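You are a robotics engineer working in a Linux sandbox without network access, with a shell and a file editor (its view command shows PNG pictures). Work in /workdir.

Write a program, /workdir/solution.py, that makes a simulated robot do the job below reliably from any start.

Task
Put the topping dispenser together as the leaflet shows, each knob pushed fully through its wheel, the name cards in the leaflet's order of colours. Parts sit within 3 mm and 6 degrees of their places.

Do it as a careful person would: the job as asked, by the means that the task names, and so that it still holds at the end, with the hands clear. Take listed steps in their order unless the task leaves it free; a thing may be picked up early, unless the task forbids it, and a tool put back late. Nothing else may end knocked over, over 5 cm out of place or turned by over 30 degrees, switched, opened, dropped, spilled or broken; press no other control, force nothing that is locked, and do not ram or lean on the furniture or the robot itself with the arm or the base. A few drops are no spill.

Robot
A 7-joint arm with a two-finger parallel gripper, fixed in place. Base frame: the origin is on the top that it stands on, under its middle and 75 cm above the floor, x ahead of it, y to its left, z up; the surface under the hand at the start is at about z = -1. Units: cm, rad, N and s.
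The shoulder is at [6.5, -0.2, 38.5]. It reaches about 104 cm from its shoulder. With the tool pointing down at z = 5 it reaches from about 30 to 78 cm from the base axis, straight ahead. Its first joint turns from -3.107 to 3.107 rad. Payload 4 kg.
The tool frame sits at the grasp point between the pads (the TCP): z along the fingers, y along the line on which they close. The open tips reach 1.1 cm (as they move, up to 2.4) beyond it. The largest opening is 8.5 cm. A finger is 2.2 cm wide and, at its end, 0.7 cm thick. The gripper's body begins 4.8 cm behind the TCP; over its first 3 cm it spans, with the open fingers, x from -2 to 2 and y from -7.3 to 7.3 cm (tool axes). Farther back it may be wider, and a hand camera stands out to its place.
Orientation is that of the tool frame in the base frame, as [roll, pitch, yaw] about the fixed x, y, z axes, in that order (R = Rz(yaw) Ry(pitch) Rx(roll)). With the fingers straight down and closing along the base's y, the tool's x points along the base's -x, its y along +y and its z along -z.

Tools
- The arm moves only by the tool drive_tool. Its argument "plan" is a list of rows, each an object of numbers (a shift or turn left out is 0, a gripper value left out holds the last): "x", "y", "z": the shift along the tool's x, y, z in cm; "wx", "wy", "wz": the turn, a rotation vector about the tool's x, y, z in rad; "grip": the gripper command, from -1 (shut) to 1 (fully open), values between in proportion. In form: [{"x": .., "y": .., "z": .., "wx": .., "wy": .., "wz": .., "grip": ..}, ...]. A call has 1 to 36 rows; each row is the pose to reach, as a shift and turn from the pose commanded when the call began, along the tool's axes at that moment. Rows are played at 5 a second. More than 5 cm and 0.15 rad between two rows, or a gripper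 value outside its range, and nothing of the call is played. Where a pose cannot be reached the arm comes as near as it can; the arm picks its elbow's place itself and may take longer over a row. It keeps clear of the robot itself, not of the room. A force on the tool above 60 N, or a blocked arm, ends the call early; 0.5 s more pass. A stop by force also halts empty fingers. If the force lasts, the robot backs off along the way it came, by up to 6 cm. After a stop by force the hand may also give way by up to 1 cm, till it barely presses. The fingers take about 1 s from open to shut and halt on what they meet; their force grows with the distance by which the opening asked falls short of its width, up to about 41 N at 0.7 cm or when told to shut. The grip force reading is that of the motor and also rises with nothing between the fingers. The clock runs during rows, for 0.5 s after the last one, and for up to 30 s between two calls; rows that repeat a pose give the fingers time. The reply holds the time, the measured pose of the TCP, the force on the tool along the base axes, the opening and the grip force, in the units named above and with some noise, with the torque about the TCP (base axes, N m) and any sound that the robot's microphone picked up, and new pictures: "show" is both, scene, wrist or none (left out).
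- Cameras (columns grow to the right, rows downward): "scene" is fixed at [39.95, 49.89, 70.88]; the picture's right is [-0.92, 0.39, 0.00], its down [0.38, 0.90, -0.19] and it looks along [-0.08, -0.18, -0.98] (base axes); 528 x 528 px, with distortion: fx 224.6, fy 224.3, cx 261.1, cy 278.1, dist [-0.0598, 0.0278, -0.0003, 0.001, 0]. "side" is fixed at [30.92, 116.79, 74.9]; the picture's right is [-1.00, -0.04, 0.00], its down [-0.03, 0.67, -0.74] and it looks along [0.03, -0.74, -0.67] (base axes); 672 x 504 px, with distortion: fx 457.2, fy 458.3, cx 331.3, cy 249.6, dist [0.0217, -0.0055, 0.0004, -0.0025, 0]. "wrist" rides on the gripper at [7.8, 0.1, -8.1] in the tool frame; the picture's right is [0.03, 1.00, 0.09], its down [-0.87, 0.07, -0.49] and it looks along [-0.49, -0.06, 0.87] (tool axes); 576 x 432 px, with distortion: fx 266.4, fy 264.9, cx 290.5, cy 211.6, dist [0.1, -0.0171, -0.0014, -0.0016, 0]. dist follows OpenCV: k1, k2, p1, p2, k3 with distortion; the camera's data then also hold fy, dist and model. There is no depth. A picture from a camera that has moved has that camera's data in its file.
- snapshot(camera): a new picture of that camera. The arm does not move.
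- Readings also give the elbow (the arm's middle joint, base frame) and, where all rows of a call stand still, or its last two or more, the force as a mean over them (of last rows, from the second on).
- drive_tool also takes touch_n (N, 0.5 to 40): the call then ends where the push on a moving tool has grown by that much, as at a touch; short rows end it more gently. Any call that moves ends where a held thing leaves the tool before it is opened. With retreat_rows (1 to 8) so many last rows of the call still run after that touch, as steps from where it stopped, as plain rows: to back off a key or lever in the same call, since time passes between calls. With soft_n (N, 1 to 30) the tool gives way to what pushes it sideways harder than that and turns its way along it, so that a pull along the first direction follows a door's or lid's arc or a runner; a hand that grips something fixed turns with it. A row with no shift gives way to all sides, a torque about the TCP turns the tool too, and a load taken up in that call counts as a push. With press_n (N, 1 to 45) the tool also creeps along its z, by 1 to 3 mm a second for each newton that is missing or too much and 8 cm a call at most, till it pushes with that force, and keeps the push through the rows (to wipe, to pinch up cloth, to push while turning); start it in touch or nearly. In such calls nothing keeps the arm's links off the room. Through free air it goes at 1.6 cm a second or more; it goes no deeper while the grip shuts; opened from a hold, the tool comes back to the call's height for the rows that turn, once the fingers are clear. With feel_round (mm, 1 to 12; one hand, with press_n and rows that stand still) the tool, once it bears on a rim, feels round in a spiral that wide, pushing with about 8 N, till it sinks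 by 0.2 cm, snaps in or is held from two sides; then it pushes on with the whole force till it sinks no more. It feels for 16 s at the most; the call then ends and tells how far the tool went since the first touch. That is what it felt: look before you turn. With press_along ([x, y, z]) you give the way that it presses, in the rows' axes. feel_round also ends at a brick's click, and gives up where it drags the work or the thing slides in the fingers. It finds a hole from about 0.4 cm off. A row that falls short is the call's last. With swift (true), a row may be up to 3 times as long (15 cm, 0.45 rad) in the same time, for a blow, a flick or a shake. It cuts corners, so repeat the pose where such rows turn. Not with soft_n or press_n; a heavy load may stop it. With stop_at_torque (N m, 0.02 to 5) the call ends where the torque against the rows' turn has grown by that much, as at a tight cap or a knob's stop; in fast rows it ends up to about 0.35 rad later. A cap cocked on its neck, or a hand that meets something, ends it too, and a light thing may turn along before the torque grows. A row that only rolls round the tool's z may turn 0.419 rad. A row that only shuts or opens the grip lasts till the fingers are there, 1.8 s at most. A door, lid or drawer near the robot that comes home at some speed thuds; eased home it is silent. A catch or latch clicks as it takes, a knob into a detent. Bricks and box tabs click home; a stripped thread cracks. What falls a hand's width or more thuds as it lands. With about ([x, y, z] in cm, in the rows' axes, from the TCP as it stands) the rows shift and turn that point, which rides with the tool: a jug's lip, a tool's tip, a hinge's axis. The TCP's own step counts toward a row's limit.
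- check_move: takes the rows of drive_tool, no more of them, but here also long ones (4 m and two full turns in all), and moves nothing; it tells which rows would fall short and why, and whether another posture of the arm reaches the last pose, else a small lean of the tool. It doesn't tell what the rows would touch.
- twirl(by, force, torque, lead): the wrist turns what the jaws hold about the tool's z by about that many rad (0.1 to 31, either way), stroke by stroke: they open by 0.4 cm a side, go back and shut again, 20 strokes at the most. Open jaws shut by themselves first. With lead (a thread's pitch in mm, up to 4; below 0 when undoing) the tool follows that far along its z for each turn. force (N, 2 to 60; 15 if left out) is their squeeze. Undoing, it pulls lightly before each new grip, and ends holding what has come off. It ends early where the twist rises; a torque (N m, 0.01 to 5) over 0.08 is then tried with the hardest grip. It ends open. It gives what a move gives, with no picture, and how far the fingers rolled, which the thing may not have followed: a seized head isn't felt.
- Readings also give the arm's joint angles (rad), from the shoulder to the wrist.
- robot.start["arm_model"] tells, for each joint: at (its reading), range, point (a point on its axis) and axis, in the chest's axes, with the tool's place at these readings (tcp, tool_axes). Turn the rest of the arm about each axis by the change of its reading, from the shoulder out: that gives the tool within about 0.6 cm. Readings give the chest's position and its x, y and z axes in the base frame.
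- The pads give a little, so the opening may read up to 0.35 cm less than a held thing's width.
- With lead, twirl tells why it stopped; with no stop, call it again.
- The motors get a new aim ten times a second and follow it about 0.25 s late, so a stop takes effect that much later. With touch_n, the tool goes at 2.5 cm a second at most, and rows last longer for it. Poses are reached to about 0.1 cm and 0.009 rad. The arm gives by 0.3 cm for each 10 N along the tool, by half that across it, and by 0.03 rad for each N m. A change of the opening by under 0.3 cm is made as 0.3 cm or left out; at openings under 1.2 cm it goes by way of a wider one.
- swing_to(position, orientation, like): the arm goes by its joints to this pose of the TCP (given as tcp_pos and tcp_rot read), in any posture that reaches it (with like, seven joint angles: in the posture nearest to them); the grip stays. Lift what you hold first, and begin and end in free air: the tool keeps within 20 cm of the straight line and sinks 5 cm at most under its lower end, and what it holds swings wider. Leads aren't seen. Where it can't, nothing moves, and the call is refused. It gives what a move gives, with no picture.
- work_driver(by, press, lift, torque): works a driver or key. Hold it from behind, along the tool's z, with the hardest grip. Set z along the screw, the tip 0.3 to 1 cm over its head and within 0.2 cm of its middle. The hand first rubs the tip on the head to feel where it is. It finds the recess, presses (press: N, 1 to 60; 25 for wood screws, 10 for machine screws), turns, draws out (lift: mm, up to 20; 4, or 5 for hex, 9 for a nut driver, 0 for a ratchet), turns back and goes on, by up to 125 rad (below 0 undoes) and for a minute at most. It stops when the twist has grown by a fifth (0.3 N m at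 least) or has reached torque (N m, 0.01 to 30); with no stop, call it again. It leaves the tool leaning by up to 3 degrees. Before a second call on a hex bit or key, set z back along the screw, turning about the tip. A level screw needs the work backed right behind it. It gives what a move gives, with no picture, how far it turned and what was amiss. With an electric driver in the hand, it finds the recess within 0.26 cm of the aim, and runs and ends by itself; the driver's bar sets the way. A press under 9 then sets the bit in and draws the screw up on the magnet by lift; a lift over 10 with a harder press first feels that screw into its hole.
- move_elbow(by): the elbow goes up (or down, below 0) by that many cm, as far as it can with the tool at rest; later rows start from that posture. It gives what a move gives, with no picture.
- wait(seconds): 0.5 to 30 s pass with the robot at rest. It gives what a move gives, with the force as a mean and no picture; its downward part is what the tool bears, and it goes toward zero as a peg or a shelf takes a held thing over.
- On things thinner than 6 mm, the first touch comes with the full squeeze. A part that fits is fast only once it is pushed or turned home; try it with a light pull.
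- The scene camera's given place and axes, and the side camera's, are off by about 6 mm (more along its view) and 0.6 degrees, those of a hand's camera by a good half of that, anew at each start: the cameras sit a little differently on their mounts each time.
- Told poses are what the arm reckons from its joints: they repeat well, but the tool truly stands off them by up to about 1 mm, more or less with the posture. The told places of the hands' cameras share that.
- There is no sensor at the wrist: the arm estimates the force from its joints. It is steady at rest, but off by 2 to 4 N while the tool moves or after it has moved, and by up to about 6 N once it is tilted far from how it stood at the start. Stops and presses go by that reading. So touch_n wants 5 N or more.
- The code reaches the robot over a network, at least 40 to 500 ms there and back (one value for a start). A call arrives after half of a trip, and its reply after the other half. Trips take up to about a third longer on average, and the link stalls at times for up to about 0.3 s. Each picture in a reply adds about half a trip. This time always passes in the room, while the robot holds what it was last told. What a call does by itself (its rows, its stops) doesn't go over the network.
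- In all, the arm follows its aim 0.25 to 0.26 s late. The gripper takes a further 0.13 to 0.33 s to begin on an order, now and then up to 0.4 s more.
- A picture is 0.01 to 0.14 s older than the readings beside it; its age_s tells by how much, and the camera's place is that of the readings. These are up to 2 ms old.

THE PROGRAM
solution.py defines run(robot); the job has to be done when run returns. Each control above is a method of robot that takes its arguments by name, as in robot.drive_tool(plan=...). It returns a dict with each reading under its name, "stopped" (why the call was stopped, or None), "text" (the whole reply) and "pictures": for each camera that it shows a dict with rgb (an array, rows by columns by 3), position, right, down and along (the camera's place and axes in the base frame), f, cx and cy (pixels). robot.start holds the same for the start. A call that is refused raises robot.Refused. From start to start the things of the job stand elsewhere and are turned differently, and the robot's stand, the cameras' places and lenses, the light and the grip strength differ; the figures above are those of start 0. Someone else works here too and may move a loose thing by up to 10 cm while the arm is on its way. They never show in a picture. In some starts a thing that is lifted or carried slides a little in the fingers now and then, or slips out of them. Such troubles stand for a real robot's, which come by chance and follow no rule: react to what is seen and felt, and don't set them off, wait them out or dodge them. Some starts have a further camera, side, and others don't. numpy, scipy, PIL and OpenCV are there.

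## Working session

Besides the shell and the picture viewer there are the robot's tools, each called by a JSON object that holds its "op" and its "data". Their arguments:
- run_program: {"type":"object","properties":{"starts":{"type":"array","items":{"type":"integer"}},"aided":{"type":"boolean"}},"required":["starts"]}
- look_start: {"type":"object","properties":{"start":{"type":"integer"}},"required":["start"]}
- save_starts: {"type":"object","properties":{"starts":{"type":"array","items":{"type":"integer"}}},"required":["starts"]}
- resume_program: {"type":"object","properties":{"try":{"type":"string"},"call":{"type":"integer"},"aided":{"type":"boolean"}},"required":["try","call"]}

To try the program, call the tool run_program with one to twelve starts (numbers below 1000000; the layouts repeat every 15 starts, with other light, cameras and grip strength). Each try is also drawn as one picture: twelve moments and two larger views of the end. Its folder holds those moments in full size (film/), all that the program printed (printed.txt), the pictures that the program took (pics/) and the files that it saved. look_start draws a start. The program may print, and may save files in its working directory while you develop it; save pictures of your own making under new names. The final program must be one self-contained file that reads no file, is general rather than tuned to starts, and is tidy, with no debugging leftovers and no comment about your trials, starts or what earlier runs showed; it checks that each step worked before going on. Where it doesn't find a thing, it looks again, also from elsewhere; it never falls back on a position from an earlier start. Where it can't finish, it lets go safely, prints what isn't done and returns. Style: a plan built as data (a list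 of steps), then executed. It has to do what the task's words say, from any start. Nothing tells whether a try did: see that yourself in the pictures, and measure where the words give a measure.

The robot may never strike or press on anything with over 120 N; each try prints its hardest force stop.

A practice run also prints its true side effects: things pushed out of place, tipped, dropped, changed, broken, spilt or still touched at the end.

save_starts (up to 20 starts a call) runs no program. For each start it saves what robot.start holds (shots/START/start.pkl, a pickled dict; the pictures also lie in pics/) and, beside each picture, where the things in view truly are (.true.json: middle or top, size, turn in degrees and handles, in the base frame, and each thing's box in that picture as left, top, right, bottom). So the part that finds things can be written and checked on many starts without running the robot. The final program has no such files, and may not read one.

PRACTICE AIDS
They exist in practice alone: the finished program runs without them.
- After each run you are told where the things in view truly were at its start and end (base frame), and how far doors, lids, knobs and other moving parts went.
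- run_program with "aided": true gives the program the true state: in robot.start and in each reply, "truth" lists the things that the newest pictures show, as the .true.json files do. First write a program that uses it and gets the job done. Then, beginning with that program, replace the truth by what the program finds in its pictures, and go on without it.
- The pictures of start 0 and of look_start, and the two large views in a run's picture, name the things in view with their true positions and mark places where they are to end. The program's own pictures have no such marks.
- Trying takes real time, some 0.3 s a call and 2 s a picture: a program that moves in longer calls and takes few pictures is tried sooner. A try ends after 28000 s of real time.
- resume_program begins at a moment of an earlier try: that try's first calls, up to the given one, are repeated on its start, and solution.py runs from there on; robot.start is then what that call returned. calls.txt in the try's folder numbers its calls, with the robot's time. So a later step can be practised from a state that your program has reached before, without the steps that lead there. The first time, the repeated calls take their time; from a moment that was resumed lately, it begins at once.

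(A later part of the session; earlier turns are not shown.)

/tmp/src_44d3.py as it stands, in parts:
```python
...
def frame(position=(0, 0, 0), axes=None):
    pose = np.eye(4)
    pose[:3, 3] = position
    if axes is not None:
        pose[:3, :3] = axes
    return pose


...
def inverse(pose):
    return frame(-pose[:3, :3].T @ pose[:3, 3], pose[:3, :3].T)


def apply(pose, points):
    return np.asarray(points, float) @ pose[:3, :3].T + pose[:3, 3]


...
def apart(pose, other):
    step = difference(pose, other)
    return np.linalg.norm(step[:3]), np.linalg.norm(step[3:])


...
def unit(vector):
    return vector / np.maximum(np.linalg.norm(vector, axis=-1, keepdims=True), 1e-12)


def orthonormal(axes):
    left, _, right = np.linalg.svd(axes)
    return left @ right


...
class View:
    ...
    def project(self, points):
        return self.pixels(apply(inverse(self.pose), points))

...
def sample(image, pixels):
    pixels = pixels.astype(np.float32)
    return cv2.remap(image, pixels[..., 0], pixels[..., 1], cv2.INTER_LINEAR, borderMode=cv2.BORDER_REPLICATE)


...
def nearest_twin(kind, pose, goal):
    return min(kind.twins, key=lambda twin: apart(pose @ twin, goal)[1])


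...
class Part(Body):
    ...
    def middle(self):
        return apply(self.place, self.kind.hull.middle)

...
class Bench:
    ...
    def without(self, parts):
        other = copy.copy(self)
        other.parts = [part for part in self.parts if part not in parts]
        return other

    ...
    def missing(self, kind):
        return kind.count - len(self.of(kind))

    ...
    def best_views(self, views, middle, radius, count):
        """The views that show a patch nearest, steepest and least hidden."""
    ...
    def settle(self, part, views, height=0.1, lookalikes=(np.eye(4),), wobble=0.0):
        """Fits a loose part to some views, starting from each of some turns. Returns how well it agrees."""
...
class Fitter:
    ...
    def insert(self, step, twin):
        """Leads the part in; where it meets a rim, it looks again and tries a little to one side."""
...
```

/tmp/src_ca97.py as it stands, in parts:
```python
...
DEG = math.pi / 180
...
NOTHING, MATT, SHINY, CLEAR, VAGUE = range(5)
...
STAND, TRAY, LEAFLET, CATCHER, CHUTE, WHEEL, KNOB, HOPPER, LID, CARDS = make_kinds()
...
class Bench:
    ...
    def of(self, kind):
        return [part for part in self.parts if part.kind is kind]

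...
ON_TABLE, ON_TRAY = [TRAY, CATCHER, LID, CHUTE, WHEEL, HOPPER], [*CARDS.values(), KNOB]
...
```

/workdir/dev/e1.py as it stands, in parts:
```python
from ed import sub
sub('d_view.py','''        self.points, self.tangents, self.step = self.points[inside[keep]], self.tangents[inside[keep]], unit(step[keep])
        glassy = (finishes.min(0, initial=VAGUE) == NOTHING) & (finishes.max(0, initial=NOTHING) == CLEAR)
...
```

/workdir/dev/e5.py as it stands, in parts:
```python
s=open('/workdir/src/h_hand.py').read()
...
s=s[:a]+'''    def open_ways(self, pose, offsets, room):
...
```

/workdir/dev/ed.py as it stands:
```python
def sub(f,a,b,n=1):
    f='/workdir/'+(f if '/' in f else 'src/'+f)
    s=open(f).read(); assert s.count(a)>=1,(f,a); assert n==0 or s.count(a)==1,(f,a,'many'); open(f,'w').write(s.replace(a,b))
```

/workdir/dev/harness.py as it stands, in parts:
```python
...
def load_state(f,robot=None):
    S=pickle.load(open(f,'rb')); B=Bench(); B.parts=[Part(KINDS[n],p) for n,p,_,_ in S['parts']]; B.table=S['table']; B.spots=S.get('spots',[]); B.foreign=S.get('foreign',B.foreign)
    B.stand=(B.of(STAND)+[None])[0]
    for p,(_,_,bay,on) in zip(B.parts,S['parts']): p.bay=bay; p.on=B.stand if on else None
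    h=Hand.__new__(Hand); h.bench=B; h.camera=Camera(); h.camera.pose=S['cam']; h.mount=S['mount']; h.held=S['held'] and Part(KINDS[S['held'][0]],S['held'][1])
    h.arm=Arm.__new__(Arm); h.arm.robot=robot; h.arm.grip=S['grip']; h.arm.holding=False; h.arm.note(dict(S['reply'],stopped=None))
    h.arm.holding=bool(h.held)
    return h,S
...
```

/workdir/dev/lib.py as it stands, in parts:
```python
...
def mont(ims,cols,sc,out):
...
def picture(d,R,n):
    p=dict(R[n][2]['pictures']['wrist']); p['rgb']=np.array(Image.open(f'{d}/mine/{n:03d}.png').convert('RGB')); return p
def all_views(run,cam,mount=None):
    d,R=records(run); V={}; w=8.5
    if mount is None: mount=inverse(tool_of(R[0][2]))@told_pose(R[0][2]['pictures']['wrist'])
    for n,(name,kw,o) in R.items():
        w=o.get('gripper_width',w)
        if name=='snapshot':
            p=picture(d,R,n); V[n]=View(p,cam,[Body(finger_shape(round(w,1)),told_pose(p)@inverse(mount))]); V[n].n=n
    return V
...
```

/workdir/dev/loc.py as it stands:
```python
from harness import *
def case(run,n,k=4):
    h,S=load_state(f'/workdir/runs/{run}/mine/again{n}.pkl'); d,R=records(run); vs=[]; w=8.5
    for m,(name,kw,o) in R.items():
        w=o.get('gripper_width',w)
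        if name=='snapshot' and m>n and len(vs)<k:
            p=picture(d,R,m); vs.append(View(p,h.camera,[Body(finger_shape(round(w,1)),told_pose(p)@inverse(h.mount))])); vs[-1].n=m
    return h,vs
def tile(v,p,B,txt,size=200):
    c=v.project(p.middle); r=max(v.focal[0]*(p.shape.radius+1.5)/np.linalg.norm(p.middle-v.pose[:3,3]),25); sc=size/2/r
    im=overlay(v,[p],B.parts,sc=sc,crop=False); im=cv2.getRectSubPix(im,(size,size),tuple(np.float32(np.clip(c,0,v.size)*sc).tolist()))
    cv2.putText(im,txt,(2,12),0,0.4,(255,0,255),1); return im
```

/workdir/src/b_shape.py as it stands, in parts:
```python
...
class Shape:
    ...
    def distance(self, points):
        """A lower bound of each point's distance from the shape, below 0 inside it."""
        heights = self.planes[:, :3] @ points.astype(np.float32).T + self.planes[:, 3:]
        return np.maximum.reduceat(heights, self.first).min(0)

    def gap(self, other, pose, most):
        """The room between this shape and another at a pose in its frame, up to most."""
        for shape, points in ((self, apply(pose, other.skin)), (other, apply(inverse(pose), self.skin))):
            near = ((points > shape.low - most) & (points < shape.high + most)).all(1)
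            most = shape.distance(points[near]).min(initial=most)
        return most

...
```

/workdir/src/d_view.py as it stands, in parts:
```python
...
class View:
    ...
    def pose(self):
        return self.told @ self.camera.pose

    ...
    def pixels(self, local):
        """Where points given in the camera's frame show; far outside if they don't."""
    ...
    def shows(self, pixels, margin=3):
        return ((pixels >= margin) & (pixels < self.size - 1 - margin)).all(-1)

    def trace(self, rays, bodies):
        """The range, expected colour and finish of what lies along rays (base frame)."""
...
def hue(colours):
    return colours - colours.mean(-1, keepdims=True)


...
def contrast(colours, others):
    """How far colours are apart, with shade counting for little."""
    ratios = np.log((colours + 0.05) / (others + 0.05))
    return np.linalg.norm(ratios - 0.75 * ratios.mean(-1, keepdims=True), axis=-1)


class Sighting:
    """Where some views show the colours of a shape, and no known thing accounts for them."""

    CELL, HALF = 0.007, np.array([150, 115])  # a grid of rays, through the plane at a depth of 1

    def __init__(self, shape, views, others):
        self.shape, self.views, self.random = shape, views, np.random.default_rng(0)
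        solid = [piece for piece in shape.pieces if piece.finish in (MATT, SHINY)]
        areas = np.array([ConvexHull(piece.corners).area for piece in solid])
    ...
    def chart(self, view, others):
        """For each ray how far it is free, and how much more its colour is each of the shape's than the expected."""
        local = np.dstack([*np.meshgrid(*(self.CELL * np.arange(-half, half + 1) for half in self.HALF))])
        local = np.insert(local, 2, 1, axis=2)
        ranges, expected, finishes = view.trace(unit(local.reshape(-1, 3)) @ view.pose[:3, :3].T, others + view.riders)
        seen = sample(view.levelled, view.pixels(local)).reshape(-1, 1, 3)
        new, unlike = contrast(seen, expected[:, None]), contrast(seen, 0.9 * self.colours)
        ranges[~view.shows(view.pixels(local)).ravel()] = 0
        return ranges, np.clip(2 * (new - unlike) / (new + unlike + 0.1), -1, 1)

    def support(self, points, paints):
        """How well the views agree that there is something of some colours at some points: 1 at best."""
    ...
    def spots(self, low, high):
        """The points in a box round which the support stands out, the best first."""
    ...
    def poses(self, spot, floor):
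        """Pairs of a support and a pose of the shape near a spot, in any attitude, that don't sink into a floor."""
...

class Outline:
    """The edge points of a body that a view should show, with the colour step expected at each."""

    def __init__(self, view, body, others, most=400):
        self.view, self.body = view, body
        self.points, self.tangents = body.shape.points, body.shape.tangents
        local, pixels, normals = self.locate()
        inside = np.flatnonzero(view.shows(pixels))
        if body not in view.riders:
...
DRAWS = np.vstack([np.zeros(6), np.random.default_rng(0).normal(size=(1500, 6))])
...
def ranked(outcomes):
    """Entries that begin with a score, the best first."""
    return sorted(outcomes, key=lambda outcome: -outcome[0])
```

View /workdir/v/a.png

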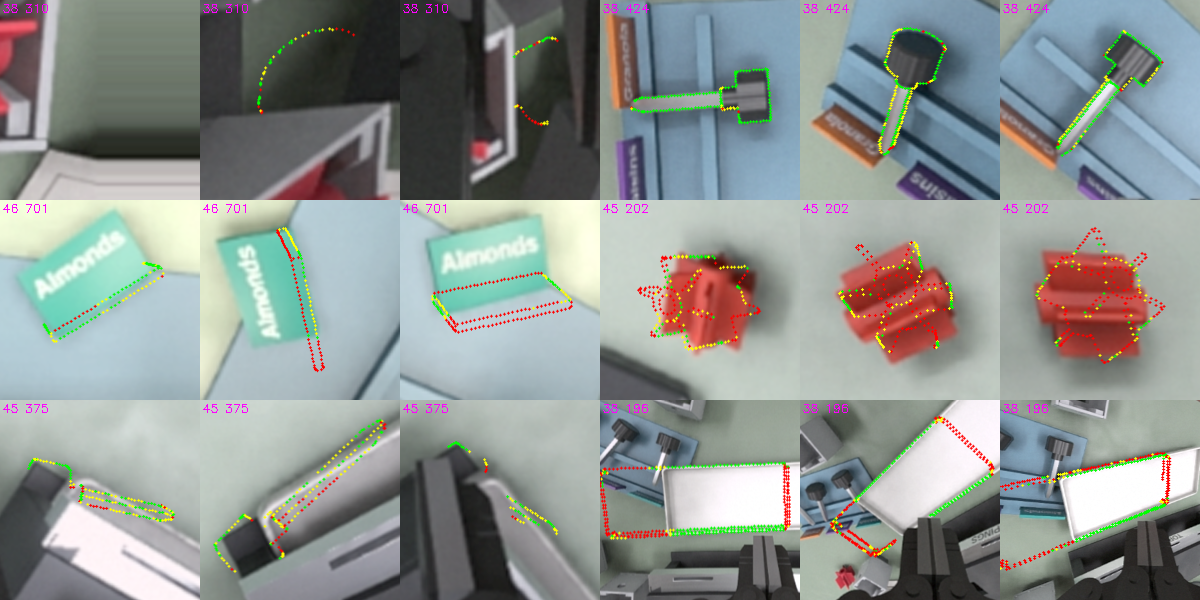

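```bash
cd /workdir/dev; python - <<'E'
from loc import *
for run in sorted(glob.glob('/workdir/runs/039*'))+['/workdir/runs/038_start40']:
    h,S=load_state(run+'/mine/step0.pkl'); B=h.bench; V=all_views(run.split('/')[-1],h.camera); vs=[v for n,v in V.items() if n<=S['n']]; out=[]
    def col(p,pts):
        return np.median(np.vstack([sample(v.levelled,v.project(apply(p.pose,pts))[None])[0] for v in B.best_views(vs,p.middle,3,3)]),0)
    L=lambda a,b:np.linspace(a,b,12)
    for k,pts in [(c,L((-2,0,3.2),(2,0,3.2))) for c in CARDS.values()]+[(TRAY,L((-10,-11.3,.6),(10,-11.3,.6))),(WHEEL,L((0,-1,0),(0,1,0))),(KNOB,L((-.8,-3.4,0),(.8,-3.4,0))),(KNOB,L((0,0,0),(0,3,0))),(LID,L((-3,3,1.2),(3,3,1.2))),(CHUTE,L((2.65,-2,6.4),(2.65,2,6.4)))]:
        out.append(','.join(f'{x*100:2.0f}' for x in col(B.of(k)[0],pts)))
    print(run[-2:],' | '.join(out))
E
```

```text
38 94,65,51 | 49,42,68 | 35,76,73 | 46,66,75 | 89,31,37 | 28,31,31 | 77,86,86 | 41,44,44 | 83,91,89
41 85,71,54 | 52,50,69 | 40,69,69 | 48,66,74 | 77,33,28 | 25,27,26 | 69,77,76 | 33,35,35 | 70,78,76
42 72,57,41 | 47,40,63 | 33,75,74 | 31,43,53 | 80,24,25 | 18,19,20 | 68,77,76 | 27,30,30 | 62,67,67
43 71,61,37 | 49,46,61 | 32,66,61 | 45,62,65 | 75,32,31 | 21,24,22 | 62,70,66 | 30,34,32 | 70,78,72
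45 82,64,47 | 45,42,61 | 36,64,62 | 35,49,56 | 64,23,20 | 22,25,25 | 62,70,69 | 31,35,35 | 56,62,60
46 65,48,36 | 41,36,55 | 26,55,51 | 42,56,62 | 67,22,26 | 21,22,22 | 46,50,47 | 41,42,41 | 57,61,60
47 75,55,27 | 48,38,58 | 28,60,60 | 33,47,49 | 60,20,14 | 18,20,19 | 50,59,55 | 28,31,28 | 53,60,55
48 106,72,43 | 48,39,65 | 30,70,64 | 40,58,63 | 77,27,21 | 24,28,26 | 60,68,62 | 36,40,39 | 73,82,76
40 70,58,37 | 50,44,63 | 40,67,66 | 38,53,58 | 71,24,20 | 23,26,26 | 54,62,61 | 33,37,36 | 62,69,66
```

```bash
cd /workdir/dev; python - <<'E'
from ed import sub
sub('d_view.py','''        seen = sample(view.levelled, view.pixels(local)).reshape(-1, 1, 3)
        new, unlike = contrast(seen, expected[:, None]), contrast(seen, 0.9 * self.colours)
        ranges[~view.shows(view.pixels(local)).ravel()] = 0
        return ranges, np.clip(2 * (new - unlike) / (new + unlike + 0.1), -1, 1)
''','''        seen = sample(view.levelled, view.pixels(local)).reshape(-1, 3)
        ranges[~view.shows(view.pixels(local)).ravel()] = 0
        faces = (expected.sum(1) * (finishes != NOTHING) * (ranges > 0)).round(2)
        for face in np.unique(faces[faces > 0]):
            expected[faces == face] = np.median(seen[faces == face], 0)
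        new, unlike = contrast(seen, expected)[:, None], contrast(seen[:, None], faded(self.colours))
        return ranges, np.clip(2.5 * (new - unlike) / (new + unlike + 0.08), -1, 1)
''')
sub('d_view.py','''class Sighting:''','''def faded(colours):
    """Colours as they come out in a levelled picture."""
    return (colours - 0.25 * hue(colours)) * (0.92, 1.02, 1.0)


class Sighting:''')
E
cat > sup.py <<'E'
from loc import *
for run in sorted(glob.glob('/workdir/runs/039*'))+['/workdir/runs/038_start40']:
    h,S=load_state(run+'/mine/step0.pkl'); B=h.bench; V=all_views(run.split('/')[-1],h.camera); vs=[v for n,v in V.items() if n<=S['n']]; out=[]
    for k in [*CARDS.values(),KNOB,WHEEL,LID,CHUTE,HOPPER]:
        p=B.of(k)[0]; b=B.without([p]); w=B.best_views(vs,p.middle,3,4); s=Sighting(k.shape,w,b.parts)
        sp=s.spots(np.r_[p.middle[:2]-14,B.table],np.r_[p.middle[:2]+14,B.table+12]); c=apply(p.pose,s.points.mean(0))
        near=[i for i,q in enumerate(sp) if np.linalg.norm(q-c)<3]
        t=f'{s.support(apply(p.pose,s.points),s.paints.ravel()).mean():.2f} #{near[:1]}'
        if near:
            ps=s.poses(sp[near[0]],B.table); e=[apart(p.pose@frame(k.shape.middle),q@nearest_twin(k,q,p.pose)@frame(k.shape.middle)) for _,q in ps]; t+=f' {ps[0][0]:.2f} {e[0][0]:.1f}/{e[0][1]/DEG:.0f}'
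        out.append(t)
    print(run[-2:],' | '.join(out),flush=True)
E
python sup.py
```

```text
38 0.30 #[0] 0.42 0.8/166 | 0.05 #[0] 0.12 1.7/162 | 0.21 #[0] 0.29 0.8/164 | 0.36 #[0] 0.47 0.6/9 | 0.87 #[0] 0.88 0.1/4 | 0.29 #[5] 0.41 1.3/152 | 0.17 #[] | 0.00 #[]
41 0.20 #[1] 0.34 1.3/7 | 0.00 #[] | 0.06 #[] | 0.37 #[0] 0.50 4.9/103 | 0.84 #[0] 0.85 0.5/80 | 0.42 #[] | 0.14 #[8] 0.20 1.9/123 | 0.01 #[]
42 0.39 #[0] 0.60 1.4/13 | 0.03 #[] | 0.16 #[0] 0.48 1.2/168 | 0.68 #[0] 0.64 3.4/66 | 0.88 #[0] 0.89 0.1/6 | 0.58 #[0] 0.65 2.0/19 | 0.19 #[] | 0.01 #[]
43 0.25 #[0] 0.45 1.7/16 | 0.02 #[] | 0.22 #[0] 0.36 1.6/13 | 0.45 #[0] 0.54 4.7/100 | 0.84 #[0] 0.85 0.2/10 | 0.31 #[] | 0.01 #[] | 0.00 #[]
45 0.39 #[0] 0.73 1.7/13 | 0.01 #[] | 0.07 #[] | 0.51 #[0] 0.52 4.6/100 | 0.86 #[0] 0.87 0.1/7 | 0.49 #[] | 0.06 #[] | 0.00 #[]
46 0.27 #[0] 0.62 0.9/162 | 0.08 #[0] 0.21 1.8/157 | 0.08 #[0] 0.13 1.6/156 | 0.55 #[0] 0.59 4.4/85 | 0.85 #[0] 0.87 0.1/4 | 0.49 #[1] 0.55 2.7/33 | 0.08 #[] | 0.00 #[]
47 0.33 #[0] 0.55 1.4/30 | 0.04 #[] | 0.05 #[] | 0.47 #[0] 0.51 4.7/89 | 0.88 #[0] 0.88 0.2/7 | 0.56 #[2] 0.68 2.1/23 | 0.06 #[] | 0.00 #[]
48 0.30 #[0] 0.51 1.2/166 | 0.10 #[1] 0.19 1.1/169 | 0.33 #[0] 0.47 1.0/173 | 0.48 #[1] 0.52 4.5/97 | 0.85 #[0] 0.86 0.2/1 | 0.58 #[] | 0.02 #[] | 0.02 #[]
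40 0.26 #[0] 0.40 1.5/17 | 0.07 #[] | 0.12 #[0] 0.22 1.7/15 | 0.37 #[0] 0.42 5.3/108 | 0.87 #[0] 0.87 0.3/7 | 0.49 #[1] 0.62 2.7/35 | 0.06 #[] | 0.02 #[]
```

```bash
cd /workdir/dev; python - <<'E'
s=open('../src/d_view.py').read()
a=s.index('class Sighting:'); b=s.index('class Outline:')
s=s[:a]+'''class Sighting:
    """Where some views show the colours of a shape, and no known thing accounts for them."""

    CELL, HALF = 0.006, np.array([175, 135])  # a grid of rays, through the plane at a depth of 1

    def __init__(self, shape, views, others):
        self.shape, self.views, self.random = shape, views, np.random.default_rng(0)
        self.points, self.normals, colours = shape.surface(150)
        self.colours, self.paints = np.unique(colours, axis=0, return_inverse=True)
        self.main = np.bincount(self.paints.ravel()).argmax()
        self.charts = [self.chart(view, others) for view in views]

    def chart(self, view, others):
        """For each ray how far it is free, and how much more its colour is each of the shape's than the expected."""
        local = np.insert(np.dstack(np.meshgrid(*(self.CELL * np.arange(-n, n + 1) for n in self.HALF))), 2, 1, axis=2)
        ranges, expected, finishes = view.trace(unit(local.reshape(-1, 3)) @ view.pose[:3, :3].T, others + view.riders)
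        seen = sample(view.levelled, view.pixels(local)).reshape(-1, 3)
        ranges[~view.shows(view.pixels(local)).ravel()] = 0
        faces = (expected.sum(1) * (finishes != NOTHING) * (ranges > 0)).round(2)
        for face in np.unique(faces[faces > 0]):
            expected[faces == face] = np.median(seen[faces == face], 0)
        new, unlike = contrast(seen, expected)[:, None], contrast(seen[:, None], faded(self.colours))
        return ranges, np.clip(2.5 * (new - unlike) / (new + unlike + 0.08), -1, 1)

    def merits(self, points, paints):
        """For each view whether it sees some points, and how much they look like some of the colours."""
        for view, (ranges, merits) in zip(self.views, self.charts):
            local = apply(inverse(view.pose), points)
            cells = np.clip(np.rint(local[..., :2] / np.maximum(local[..., 2:], 1e-3) / self.CELL), -self.HALF, self.HALF)
            rays = ((cells + self.HALF) @ (1, 2 * self.HALF[0] + 1)).astype(int)
            yield np.linalg.norm(local, axis=-1) < ranges[rays] + 0.3, merits[rays, paints]

    def spots(self, low, high):
        """The points in a box round which the views agree best on the main colour."""
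        grid = np.stack(np.meshgrid(*(np.arange(a, b, 0.5) for a, b in zip(low, high))), -1)
        seen, merits = np.swapaxes(list(self.merits(grid, self.main)), 0, 1)
        support = (seen * np.minimum(merits, 2 * merits)).sum(0) / np.maximum(seen.sum(0), 0.7 * len(self.views))
        blobs = np.subtract(*(ndimage.gaussian_filter(np.maximum(support, 0), blur, mode="constant") for blur in (2, 6)))
        peaks = (blobs == ndimage.maximum_filter(blobs, 7)) & (blobs > 0.02)
        return grid[peaks][np.argsort(-blobs[peaks])]

    def cover(self, axes, places):
        """How much of its own colours the shape covers in the views, less other colours, at many poses."""
        points, normals = places[..., None, :] + self.points @ axes.swapaxes(-1, -2), self.normals @ axes.swapaxes(-1, -2)
        return np.mean([(seen * merits * np.abs(normals @ unit(places - view.pose[:3, 3])[..., None])[..., 0]).mean(-1)
                        for view, (seen, merits) in zip(self.views, self.merits(points, self.paints.ravel()))], 0)

    def poses(self, spot, floor):
        """The poses of the shape at a spot and above a floor, in any attitude, that cover most."""
        middle = self.points[self.paints.ravel() == self.main].mean(0)
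        axes, places = Rotation.random(800, self.random).as_matrix()[:, None], np.tile(spot, (800, 1, 1))
        for keep, scale in ((30, 0.6), (16, 0.5), (10, 0.3), (6, 0.2), (6, 0.1), (4, 0)):
            places[..., 2] = np.maximum(places[..., 2], floor - (axes[..., 2, :] @ (self.shape.corners - middle).T).min(-1))
            scores = self.cover(axes, places - axes @ middle)
            families = np.argsort(-scores.max(1))[:keep]
            axes, places = (values[families, scores[families].argmax(1), None] for values in (axes, places))
            steps = scale * DRAWS[:80] @ orthonormal(self.random.normal(size=(6, 6)))
            axes, places = Rotation.from_rotvec(0.4 * steps[:, 3:]).as_matrix() @ axes, places + steps[:, :3]
        return [frame(place, attitude) @ frame(-middle) for attitude, place in zip(axes[:, 0], places[:, 0])]


'''+s[b:]
open('../src/d_view.py','w').write(s)
from ed import sub
sub('b_shape.py','''    def gap(self, other''','''    def surface(self, count):
        """Points strewn evenly over the shape, with their normals and colours."""
        points = np.random.default_rng(0).uniform(self.low - 0.1, self.high + 0.1, (100 * count, 3))
        points = points[np.abs(self.distance(points) - 0.05) < 0.05][:count]
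        heights = self.planes[:, :3] @ points.T + self.planes[:, 3:]
        distances = np.maximum.reduceat(heights, self.first)
        normals = self.planes[(heights == distances.min(0)).argmax(0), :3]
        return points - 0.05 * normals, normals, self.colours[distances.argmin(0)]

    def gap(self, other''')
E
cat > sup.py <<'E'
from loc import *
for run in sorted(glob.glob('/workdir/runs/039*'))+['/workdir/runs/038_start40']:
    h,S=load_state(run+'/mine/step0.pkl'); B=h.bench; V=all_views(run.split('/')[-1],h.camera); vs=[v for n,v in V.items() if n<=S['n']]; out=[]
    for k in [*CARDS.values(),KNOB,WHEEL,LID]:
        p=B.of(k)[0]; b=B.without([p]); w=B.best_views(vs,p.middle,3,4); s=Sighting(k.shape,w,b.parts); cov=lambda q:s.cover(q[:3,:3],q[:3,3])
        sp=s.spots(np.r_[p.middle[:2]-14,B.table],np.r_[p.middle[:2]+14,B.table+12]); c=apply(p.pose,s.points.mean(0))
        near=[i for i,q in enumerate(sp) if np.linalg.norm(q-c)<4]
        t=f'{cov(p.pose):.2f} #{near[:1]}'
        if near:
            ps=s.poses(sp[near[0]],B.table); e=[apart(p.pose@frame(k.shape.middle),q@nearest_twin(k,q,p.pose)@frame(k.shape.middle)) for q in ps]; t+=f' {cov(ps[0]):.2f} {e[0][0]:.1f}/{e[0][1]/DEG:.0f}'
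        out.append(t)
    print(run[-2:],' | '.join(out),flush=True)
E
python sup.py
cat > l2.py <<'E'
from loc import *
ims=[]
for run,n in [('039_start38',321),('039_start38',424),('039_start46',701),('039_start45',202),('039_start45',375)]:
    h,vs=case(run,n); B=h.bench; spot=h.arm.pose[:3,3]
    for kind in ON_TABLE+ON_TRAY:
        if B.missing(kind):
            t=time.time(); s=Sighting(kind.shape,vs,B.parts); t1=time.time(); cov=lambda q:s.cover(q[:3,:3],q[:3,3])
            spots=s.spots((spot[0]-18,spot[1]-18,B.table),(spot[0]+18,spot[1]+18,B.table+12)); t2=time.time(); out=[]
            for sp in spots[:3]:
                for pose in s.poses(sp,B.table):
                    p=Part(kind,pose); sc=cov(pose); a=B.settle(p,vs,0.3,wobble=5); out.append((a+sc,a,sc,p,apart(pose,p.pose)))
            out=ranked(out)
            print(run,n,kind.name,len(spots),f'{t1-t:.1f} {t2-t1:.1f} {time.time()-t2:.1f}',[(round(a,2),round(float(sc),2),p.middle.round(1).tolist()) for _,a,sc,p,d in out[:6:2]])
            if out: ims+=[tile(v,out[0][3],B,f'{run[-2:]} {n}') for v in vs[:3]]
mont(ims,6,1,'a.png')
E
python l2.py
```

```text
38 0.08 #[0] 0.09 0.2/174 | 0.01 #[0] 0.01 1.1/177 | 0.06 #[0] 0.08 0.2/177 | 0.16 #[0] 0.22 0.0/12 | 0.53 #[0] 0.54 0.2/10 | 0.35 #[2] 0.21 2.5/40
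41 0.03 #[1] 0.03 1.1/32 | -0.08 #[] | -0.02 #[] | 0.16 #[0] 0.21 0.3/15 | 0.49 #[0] 0.54 0.2/2 | 0.39 #[0] 0.32 1.6/21
42 0.07 #[0] 0.11 1.2/14 | -0.02 #[] | 0.08 #[0] 0.09 0.7/29 | 0.24 #[0] 0.30 0.1/13 | 0.55 #[0] 0.59 0.1/2 | 0.47 #[0] 0.42 1.3/8
43 0.07 #[0] 0.11 0.3/173 | -0.06 #[] | 0.06 #[0] 0.10 0.2/179 | 0.20 #[0] 0.23 0.2/24 | 0.45 #[0] 0.50 0.2/53 | 0.36 #[0] 0.29 2.0/26
45 0.10 #[0] 0.14 1.2/174 | -0.03 #[] | 0.01 #[] | 0.18 #[0] 0.25 0.3/24 | 0.48 #[0] 0.53 0.1/64 | 0.47 #[0] 0.40 1.5/18
46 0.07 #[0] 0.10 1.1/164 | -0.00 #[0] 0.01 1.0/104 | 0.02 #[0] 0.02 0.7/174 | 0.20 #[0] 0.24 0.2/8 | 0.46 #[0] 0.51 0.4/15 | 0.41 #[0] 0.34 1.5/21
47 0.11 #[0] 0.11 0.1/176 | -0.04 #[] | 0.02 #[] | 0.19 #[0] 0.24 0.2/26 | 0.51 #[0] 0.55 0.2/4 | 0.45 #[1] 0.44 0.9/9
48 0.11 #[0] 0.12 0.2/3 | -0.02 #[1] -0.06 1.0/95 | 0.13 #[0] 0.16 0.2/178 | 0.21 #[1] 0.25 0.1/12 | 0.35 #[0] 0.39 0.1/65 | 0.52 #[0] 0.52 1.3/11
40 0.09 #[0] 0.11 0.2/179 | -0.01 #[0] 0.00 0.1/9 | 0.06 #[0] 0.06 0.1/3 | 0.15 #[0] 0.21 0.3/20 | 0.50 #[0] 0.55 0.3/9 | 0.46 #[0] 0.41 0.8/162
039_start38 321 knob 5 0.6 0.0 1.3 [(0.73, 0.27, [36.1, 57.2, 3.1]), (0.69, 0.27, [36.1, 57.2, 3.1]), (0.55, 0.06, [20.2, 40.3, 5.0])]
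039_start38 424 knob 4 0.5 0.0 1.3 [(0.84, 0.3, [37.0, 62.3, 2.3]), (0.83, 0.3, [37.0, 62.3, 2.3]), (0.63, 0.03, [25.1, 40.8, 5.7])]
039_start46 701 teal card 1 0.7 0.0 0.4 [(0.48, 0.21, [46.1, 49.1, 1.5]), (0.49, 0.2, [46.0, 49.0, 1.6])]
039_start45 202 wheel 4 0.5 0.0 0.9 [(0.86, 0.54, [28.9, 83.5, 1.0]), (0.0, 0.53, [29.1, 83.4, 1.3]), (0.0, 0.06, [53.5, 92.4, 3.3])]
039_start45 375 wheel 0 0.7 0.0 0.0 []
039_start45 375 knob 10 0.6 0.0 1.2 [(0.7, 0.19, [27.8, 60.2, 1.2]), (0.7, 0.17, [27.7, 60.1, 1.1]), (0.0, 0.09, [22.9, 39.8, 6.4])]
```

View /workdir/v/a.png

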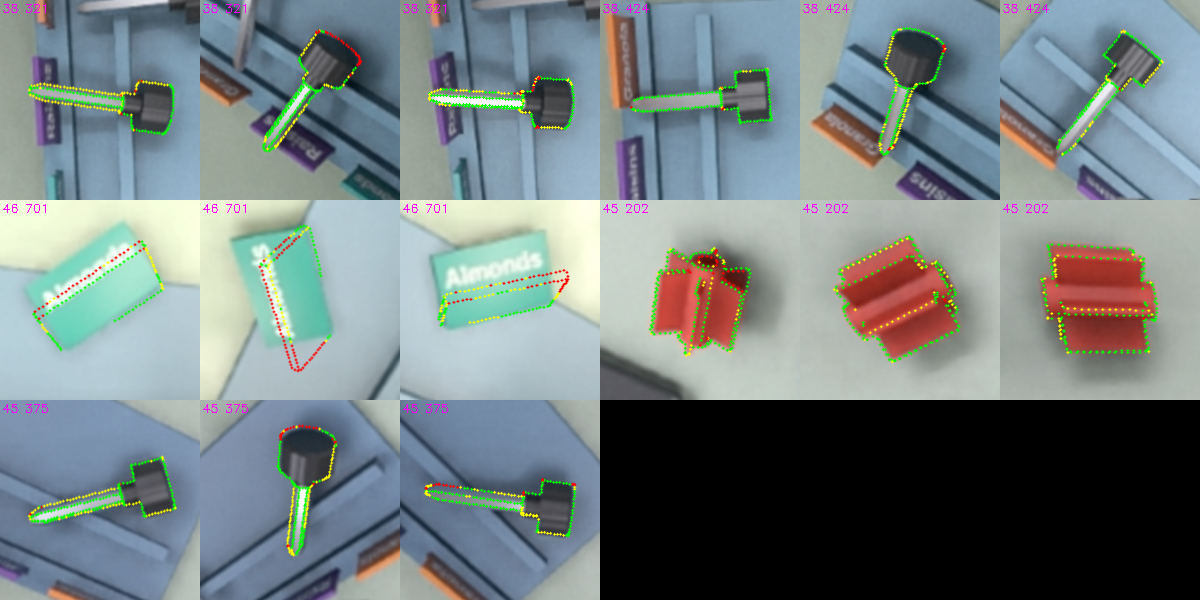

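```bash
cd /workdir/dev; cat >> loc.py <<'E'
def evid(s,k,pt,size=200):
    v=s.views[k]; m=s.charts[k][1][:,s.main].reshape(2*s.HALF[1]+1,-1); l=apply(inverse(v.pose),pt); c=l[:2]/l[2]/s.CELL+s.HALF
    a=cv2.resize(cv2.getRectSubPix(np.uint8(127+127*m),(50,50),tuple(c.tolist())),(size,size)); 
    local=np.insert(np.dstack(np.meshgrid(*(l[i]/l[2]+s.CELL*np.linspace(-25,25,size) for i in (0,1)))),2,1,axis=2)
    return np.hstack([sample(v.rgb,v.pixels(local)),np.dstack([a]*3)])
E
cat > l3.py <<'E'
from loc import *
h,vs=case('039_start46',701); B=h.bench; s=Sighting(CARDS['teal'].shape,vs,B.parts); pt=np.array([46.5,49,0.8]); ims=[evid(s,k,pt) for k in range(3)]
print([sample(v.levelled,v.project(pt)[None,None]).round(2) for v in vs])
for run,c in (('039_start48','purple'),('039_start41','purple'),('039_start47','teal')):
    h,S=load_state(f'/workdir/runs/{run}/mine/step0.pkl'); B=h.bench; V=all_views(run,h.camera); vs=[v for n,v in V.items() if n<=S['n']]
    k=CARDS[c]; p=B.of(k)[0]; b=B.without([p]); w=B.best_views(vs,p.middle,3,4); s=Sighting(k.shape,w,b.parts); ims+=[evid(s,k,p.middle) for k in (0,1,3)]
mont(ims,3,0.9,'a.png')
E
python l3.py
```

```text
[array([[[0.37, 0.71, 0.65]]], dtype=float32), array([[[0.26, 0.61, 0.55]]], dtype=float32), array([[[0.39, 0.71, 0.66]]], dtype=float32), array([[[0.28, 0.66, 0.6 ]]], dtype=float32)]
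```

View /workdir/v/a.png

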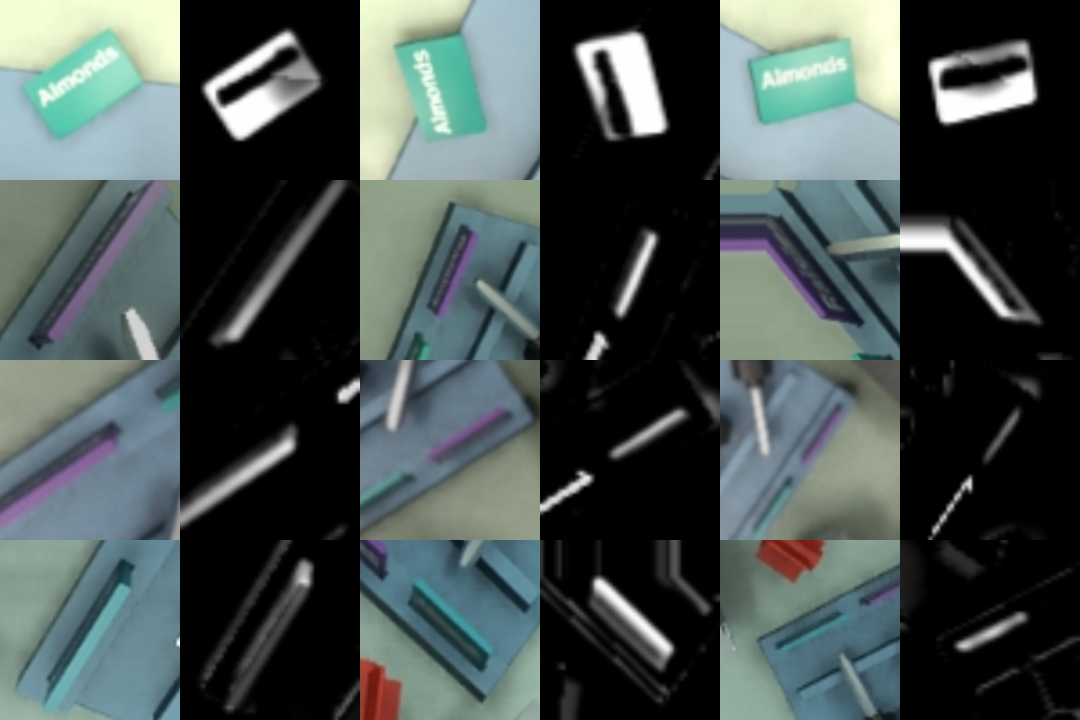

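```bash
cd /workdir/dev; python - <<'E'
from ed import sub
sub('d_view.py','''        new, unlike = contrast(seen, expected)[:, None], contrast(seen[:, None], faded(self.colours))
        return ranges, np.clip(2.5 * (new - unlike) / (new + unlike + 0.08), -1, 1)
''','''        new, unlike = 1.25 * contrast(seen, expected)[:, None], contrast(seen[:, None], faded(self.colours))
        merits = np.clip(2.5 * (new - unlike) / (new + unlike + 0.08), -1, 1)
        if len(self.shape.pieces) == 1:  # it has no gaps, whatever is printed on it
            merits = ndimage.grey_closing(merits.reshape(*local.shape[:2], 1), (9, 9, 1)).reshape(-1, 1)
        return ranges, merits
''')
E
python l2.py; python sup.py
```

```text
039_start38 321 knob 7 0.7 0.0 1.4 [(0.69, 0.35, [36.1, 57.2, 3.1]), (0.69, 0.33, [36.1, 57.2, 3.1]), (0.53, 0.07, [19.0, 39.5, 3.4])]
039_start38 424 knob 12 0.6 0.0 1.1 [(0.83, 0.37, [37.0, 62.3, 2.3]), (0.83, 0.37, [37.0, 62.3, 2.2]), (0.42, 0.06, [60.6, 75.8, 5.1])]
039_start46 701 teal card 1 0.9 0.0 0.4 [(0.92, 0.55, [46.7, 49.4, 0.5]), (0.91, 0.55, [46.7, 49.4, 0.5])]
039_start45 202 wheel 27 0.5 0.0 0.9 [(0.86, 0.55, [28.9, 83.5, 1.0]), (0.0, 0.55, [29.1, 83.5, 1.1]), (0.0, 0.21, [53.3, 93.0, 2.9])]
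039_start45 375 wheel 3 0.7 0.0 0.8 [(0.0, 0.13, [49.5, 62.5, 3.3]), (0.0, 0.13, [49.4, 62.8, 3.5]), (0.0, 0.12, [47.8, 69.7, 3.1])]
039_start45 375 knob 10 0.6 0.0 1.2 [(0.69, 0.27, [27.8, 60.2, 1.1]), (0.71, 0.24, [27.7, 60.1, 1.1]), (0.0, 0.19, [46.8, 70.5, 5.1])]
38 0.13 #[0] 0.14 0.3/2 | 0.07 #[0] 0.09 0.1/173 | 0.13 #[0] 0.15 0.9/17 | 0.23 #[0] 0.30 0.0/12 | 0.54 #[0] 0.55 0.2/10 | 0.41 #[2] 0.30 0.9/8
41 0.06 #[2] 0.07 1.6/132 | -0.06 #[] | 0.01 #[0] 0.03 0.4/6 | 0.23 #[0] 0.28 0.1/15 | 0.51 #[0] 0.55 0.2/2 | 0.45 #[0] 0.37 1.6/21
42 0.09 #[0] 0.14 1.2/14 | 0.02 #[0] 0.03 1.2/12 | 0.12 #[0] 0.14 0.1/173 | 0.30 #[0] 0.37 0.2/16 | 0.56 #[0] 0.59 0.1/2 | 0.51 #[0] 0.47 1.1/11
43 0.14 #[0] 0.17 0.2/176 | 0.00 #[1] 0.01 0.3/2 | 0.13 #[0] 0.17 0.1/175 | 0.27 #[0] 0.30 0.2/19 | 0.48 #[0] 0.52 0.2/16 | 0.43 #[0] 0.34 2.0/26
45 0.12 #[1] 0.16 1.8/165 | 0.01 #[1] 0.01 1.1/69 | 0.04 #[0] 0.06 0.8/153 | 0.24 #[0] 0.30 0.4/28 | 0.49 #[0] 0.54 0.1/64 | 0.52 #[0] 0.47 1.2/14
46 0.10 #[0] 0.14 1.4/15 | 0.05 #[0] 0.06 1.1/168 | 0.07 #[0] 0.07 0.2/8 | 0.27 #[0] 0.31 0.2/8 | 0.47 #[0] 0.52 0.4/15 | 0.47 #[0] 0.39 1.3/18
47 0.14 #[0] 0.14 0.1/178 | 0.02 #[1] 0.03 0.3/12 | 0.08 #[0] 0.09 0.4/171 | 0.25 #[0] 0.31 0.2/26 | 0.52 #[0] 0.56 0.2/4 | 0.51 #[1] 0.50 0.7/6
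48 0.16 #[0] 0.18 0.2/179 | 0.07 #[1] 0.09 0.4/175 | 0.21 #[0] 0.23 0.3/173 | 0.28 #[1] 0.33 0.2/20 | 0.36 #[0] 0.40 0.1/65 | 0.56 #[0] 0.56 1.3/11
40 0.15 #[0] 0.16 0.2/177 | 0.06 #[0] 0.08 0.1/179 | 0.11 #[0] 0.11 0.5/18 | 0.21 #[0] 0.27 0.2/25 | 0.51 #[0] 0.56 0.3/9 | 0.51 #[0] 0.46 0.8/162
```

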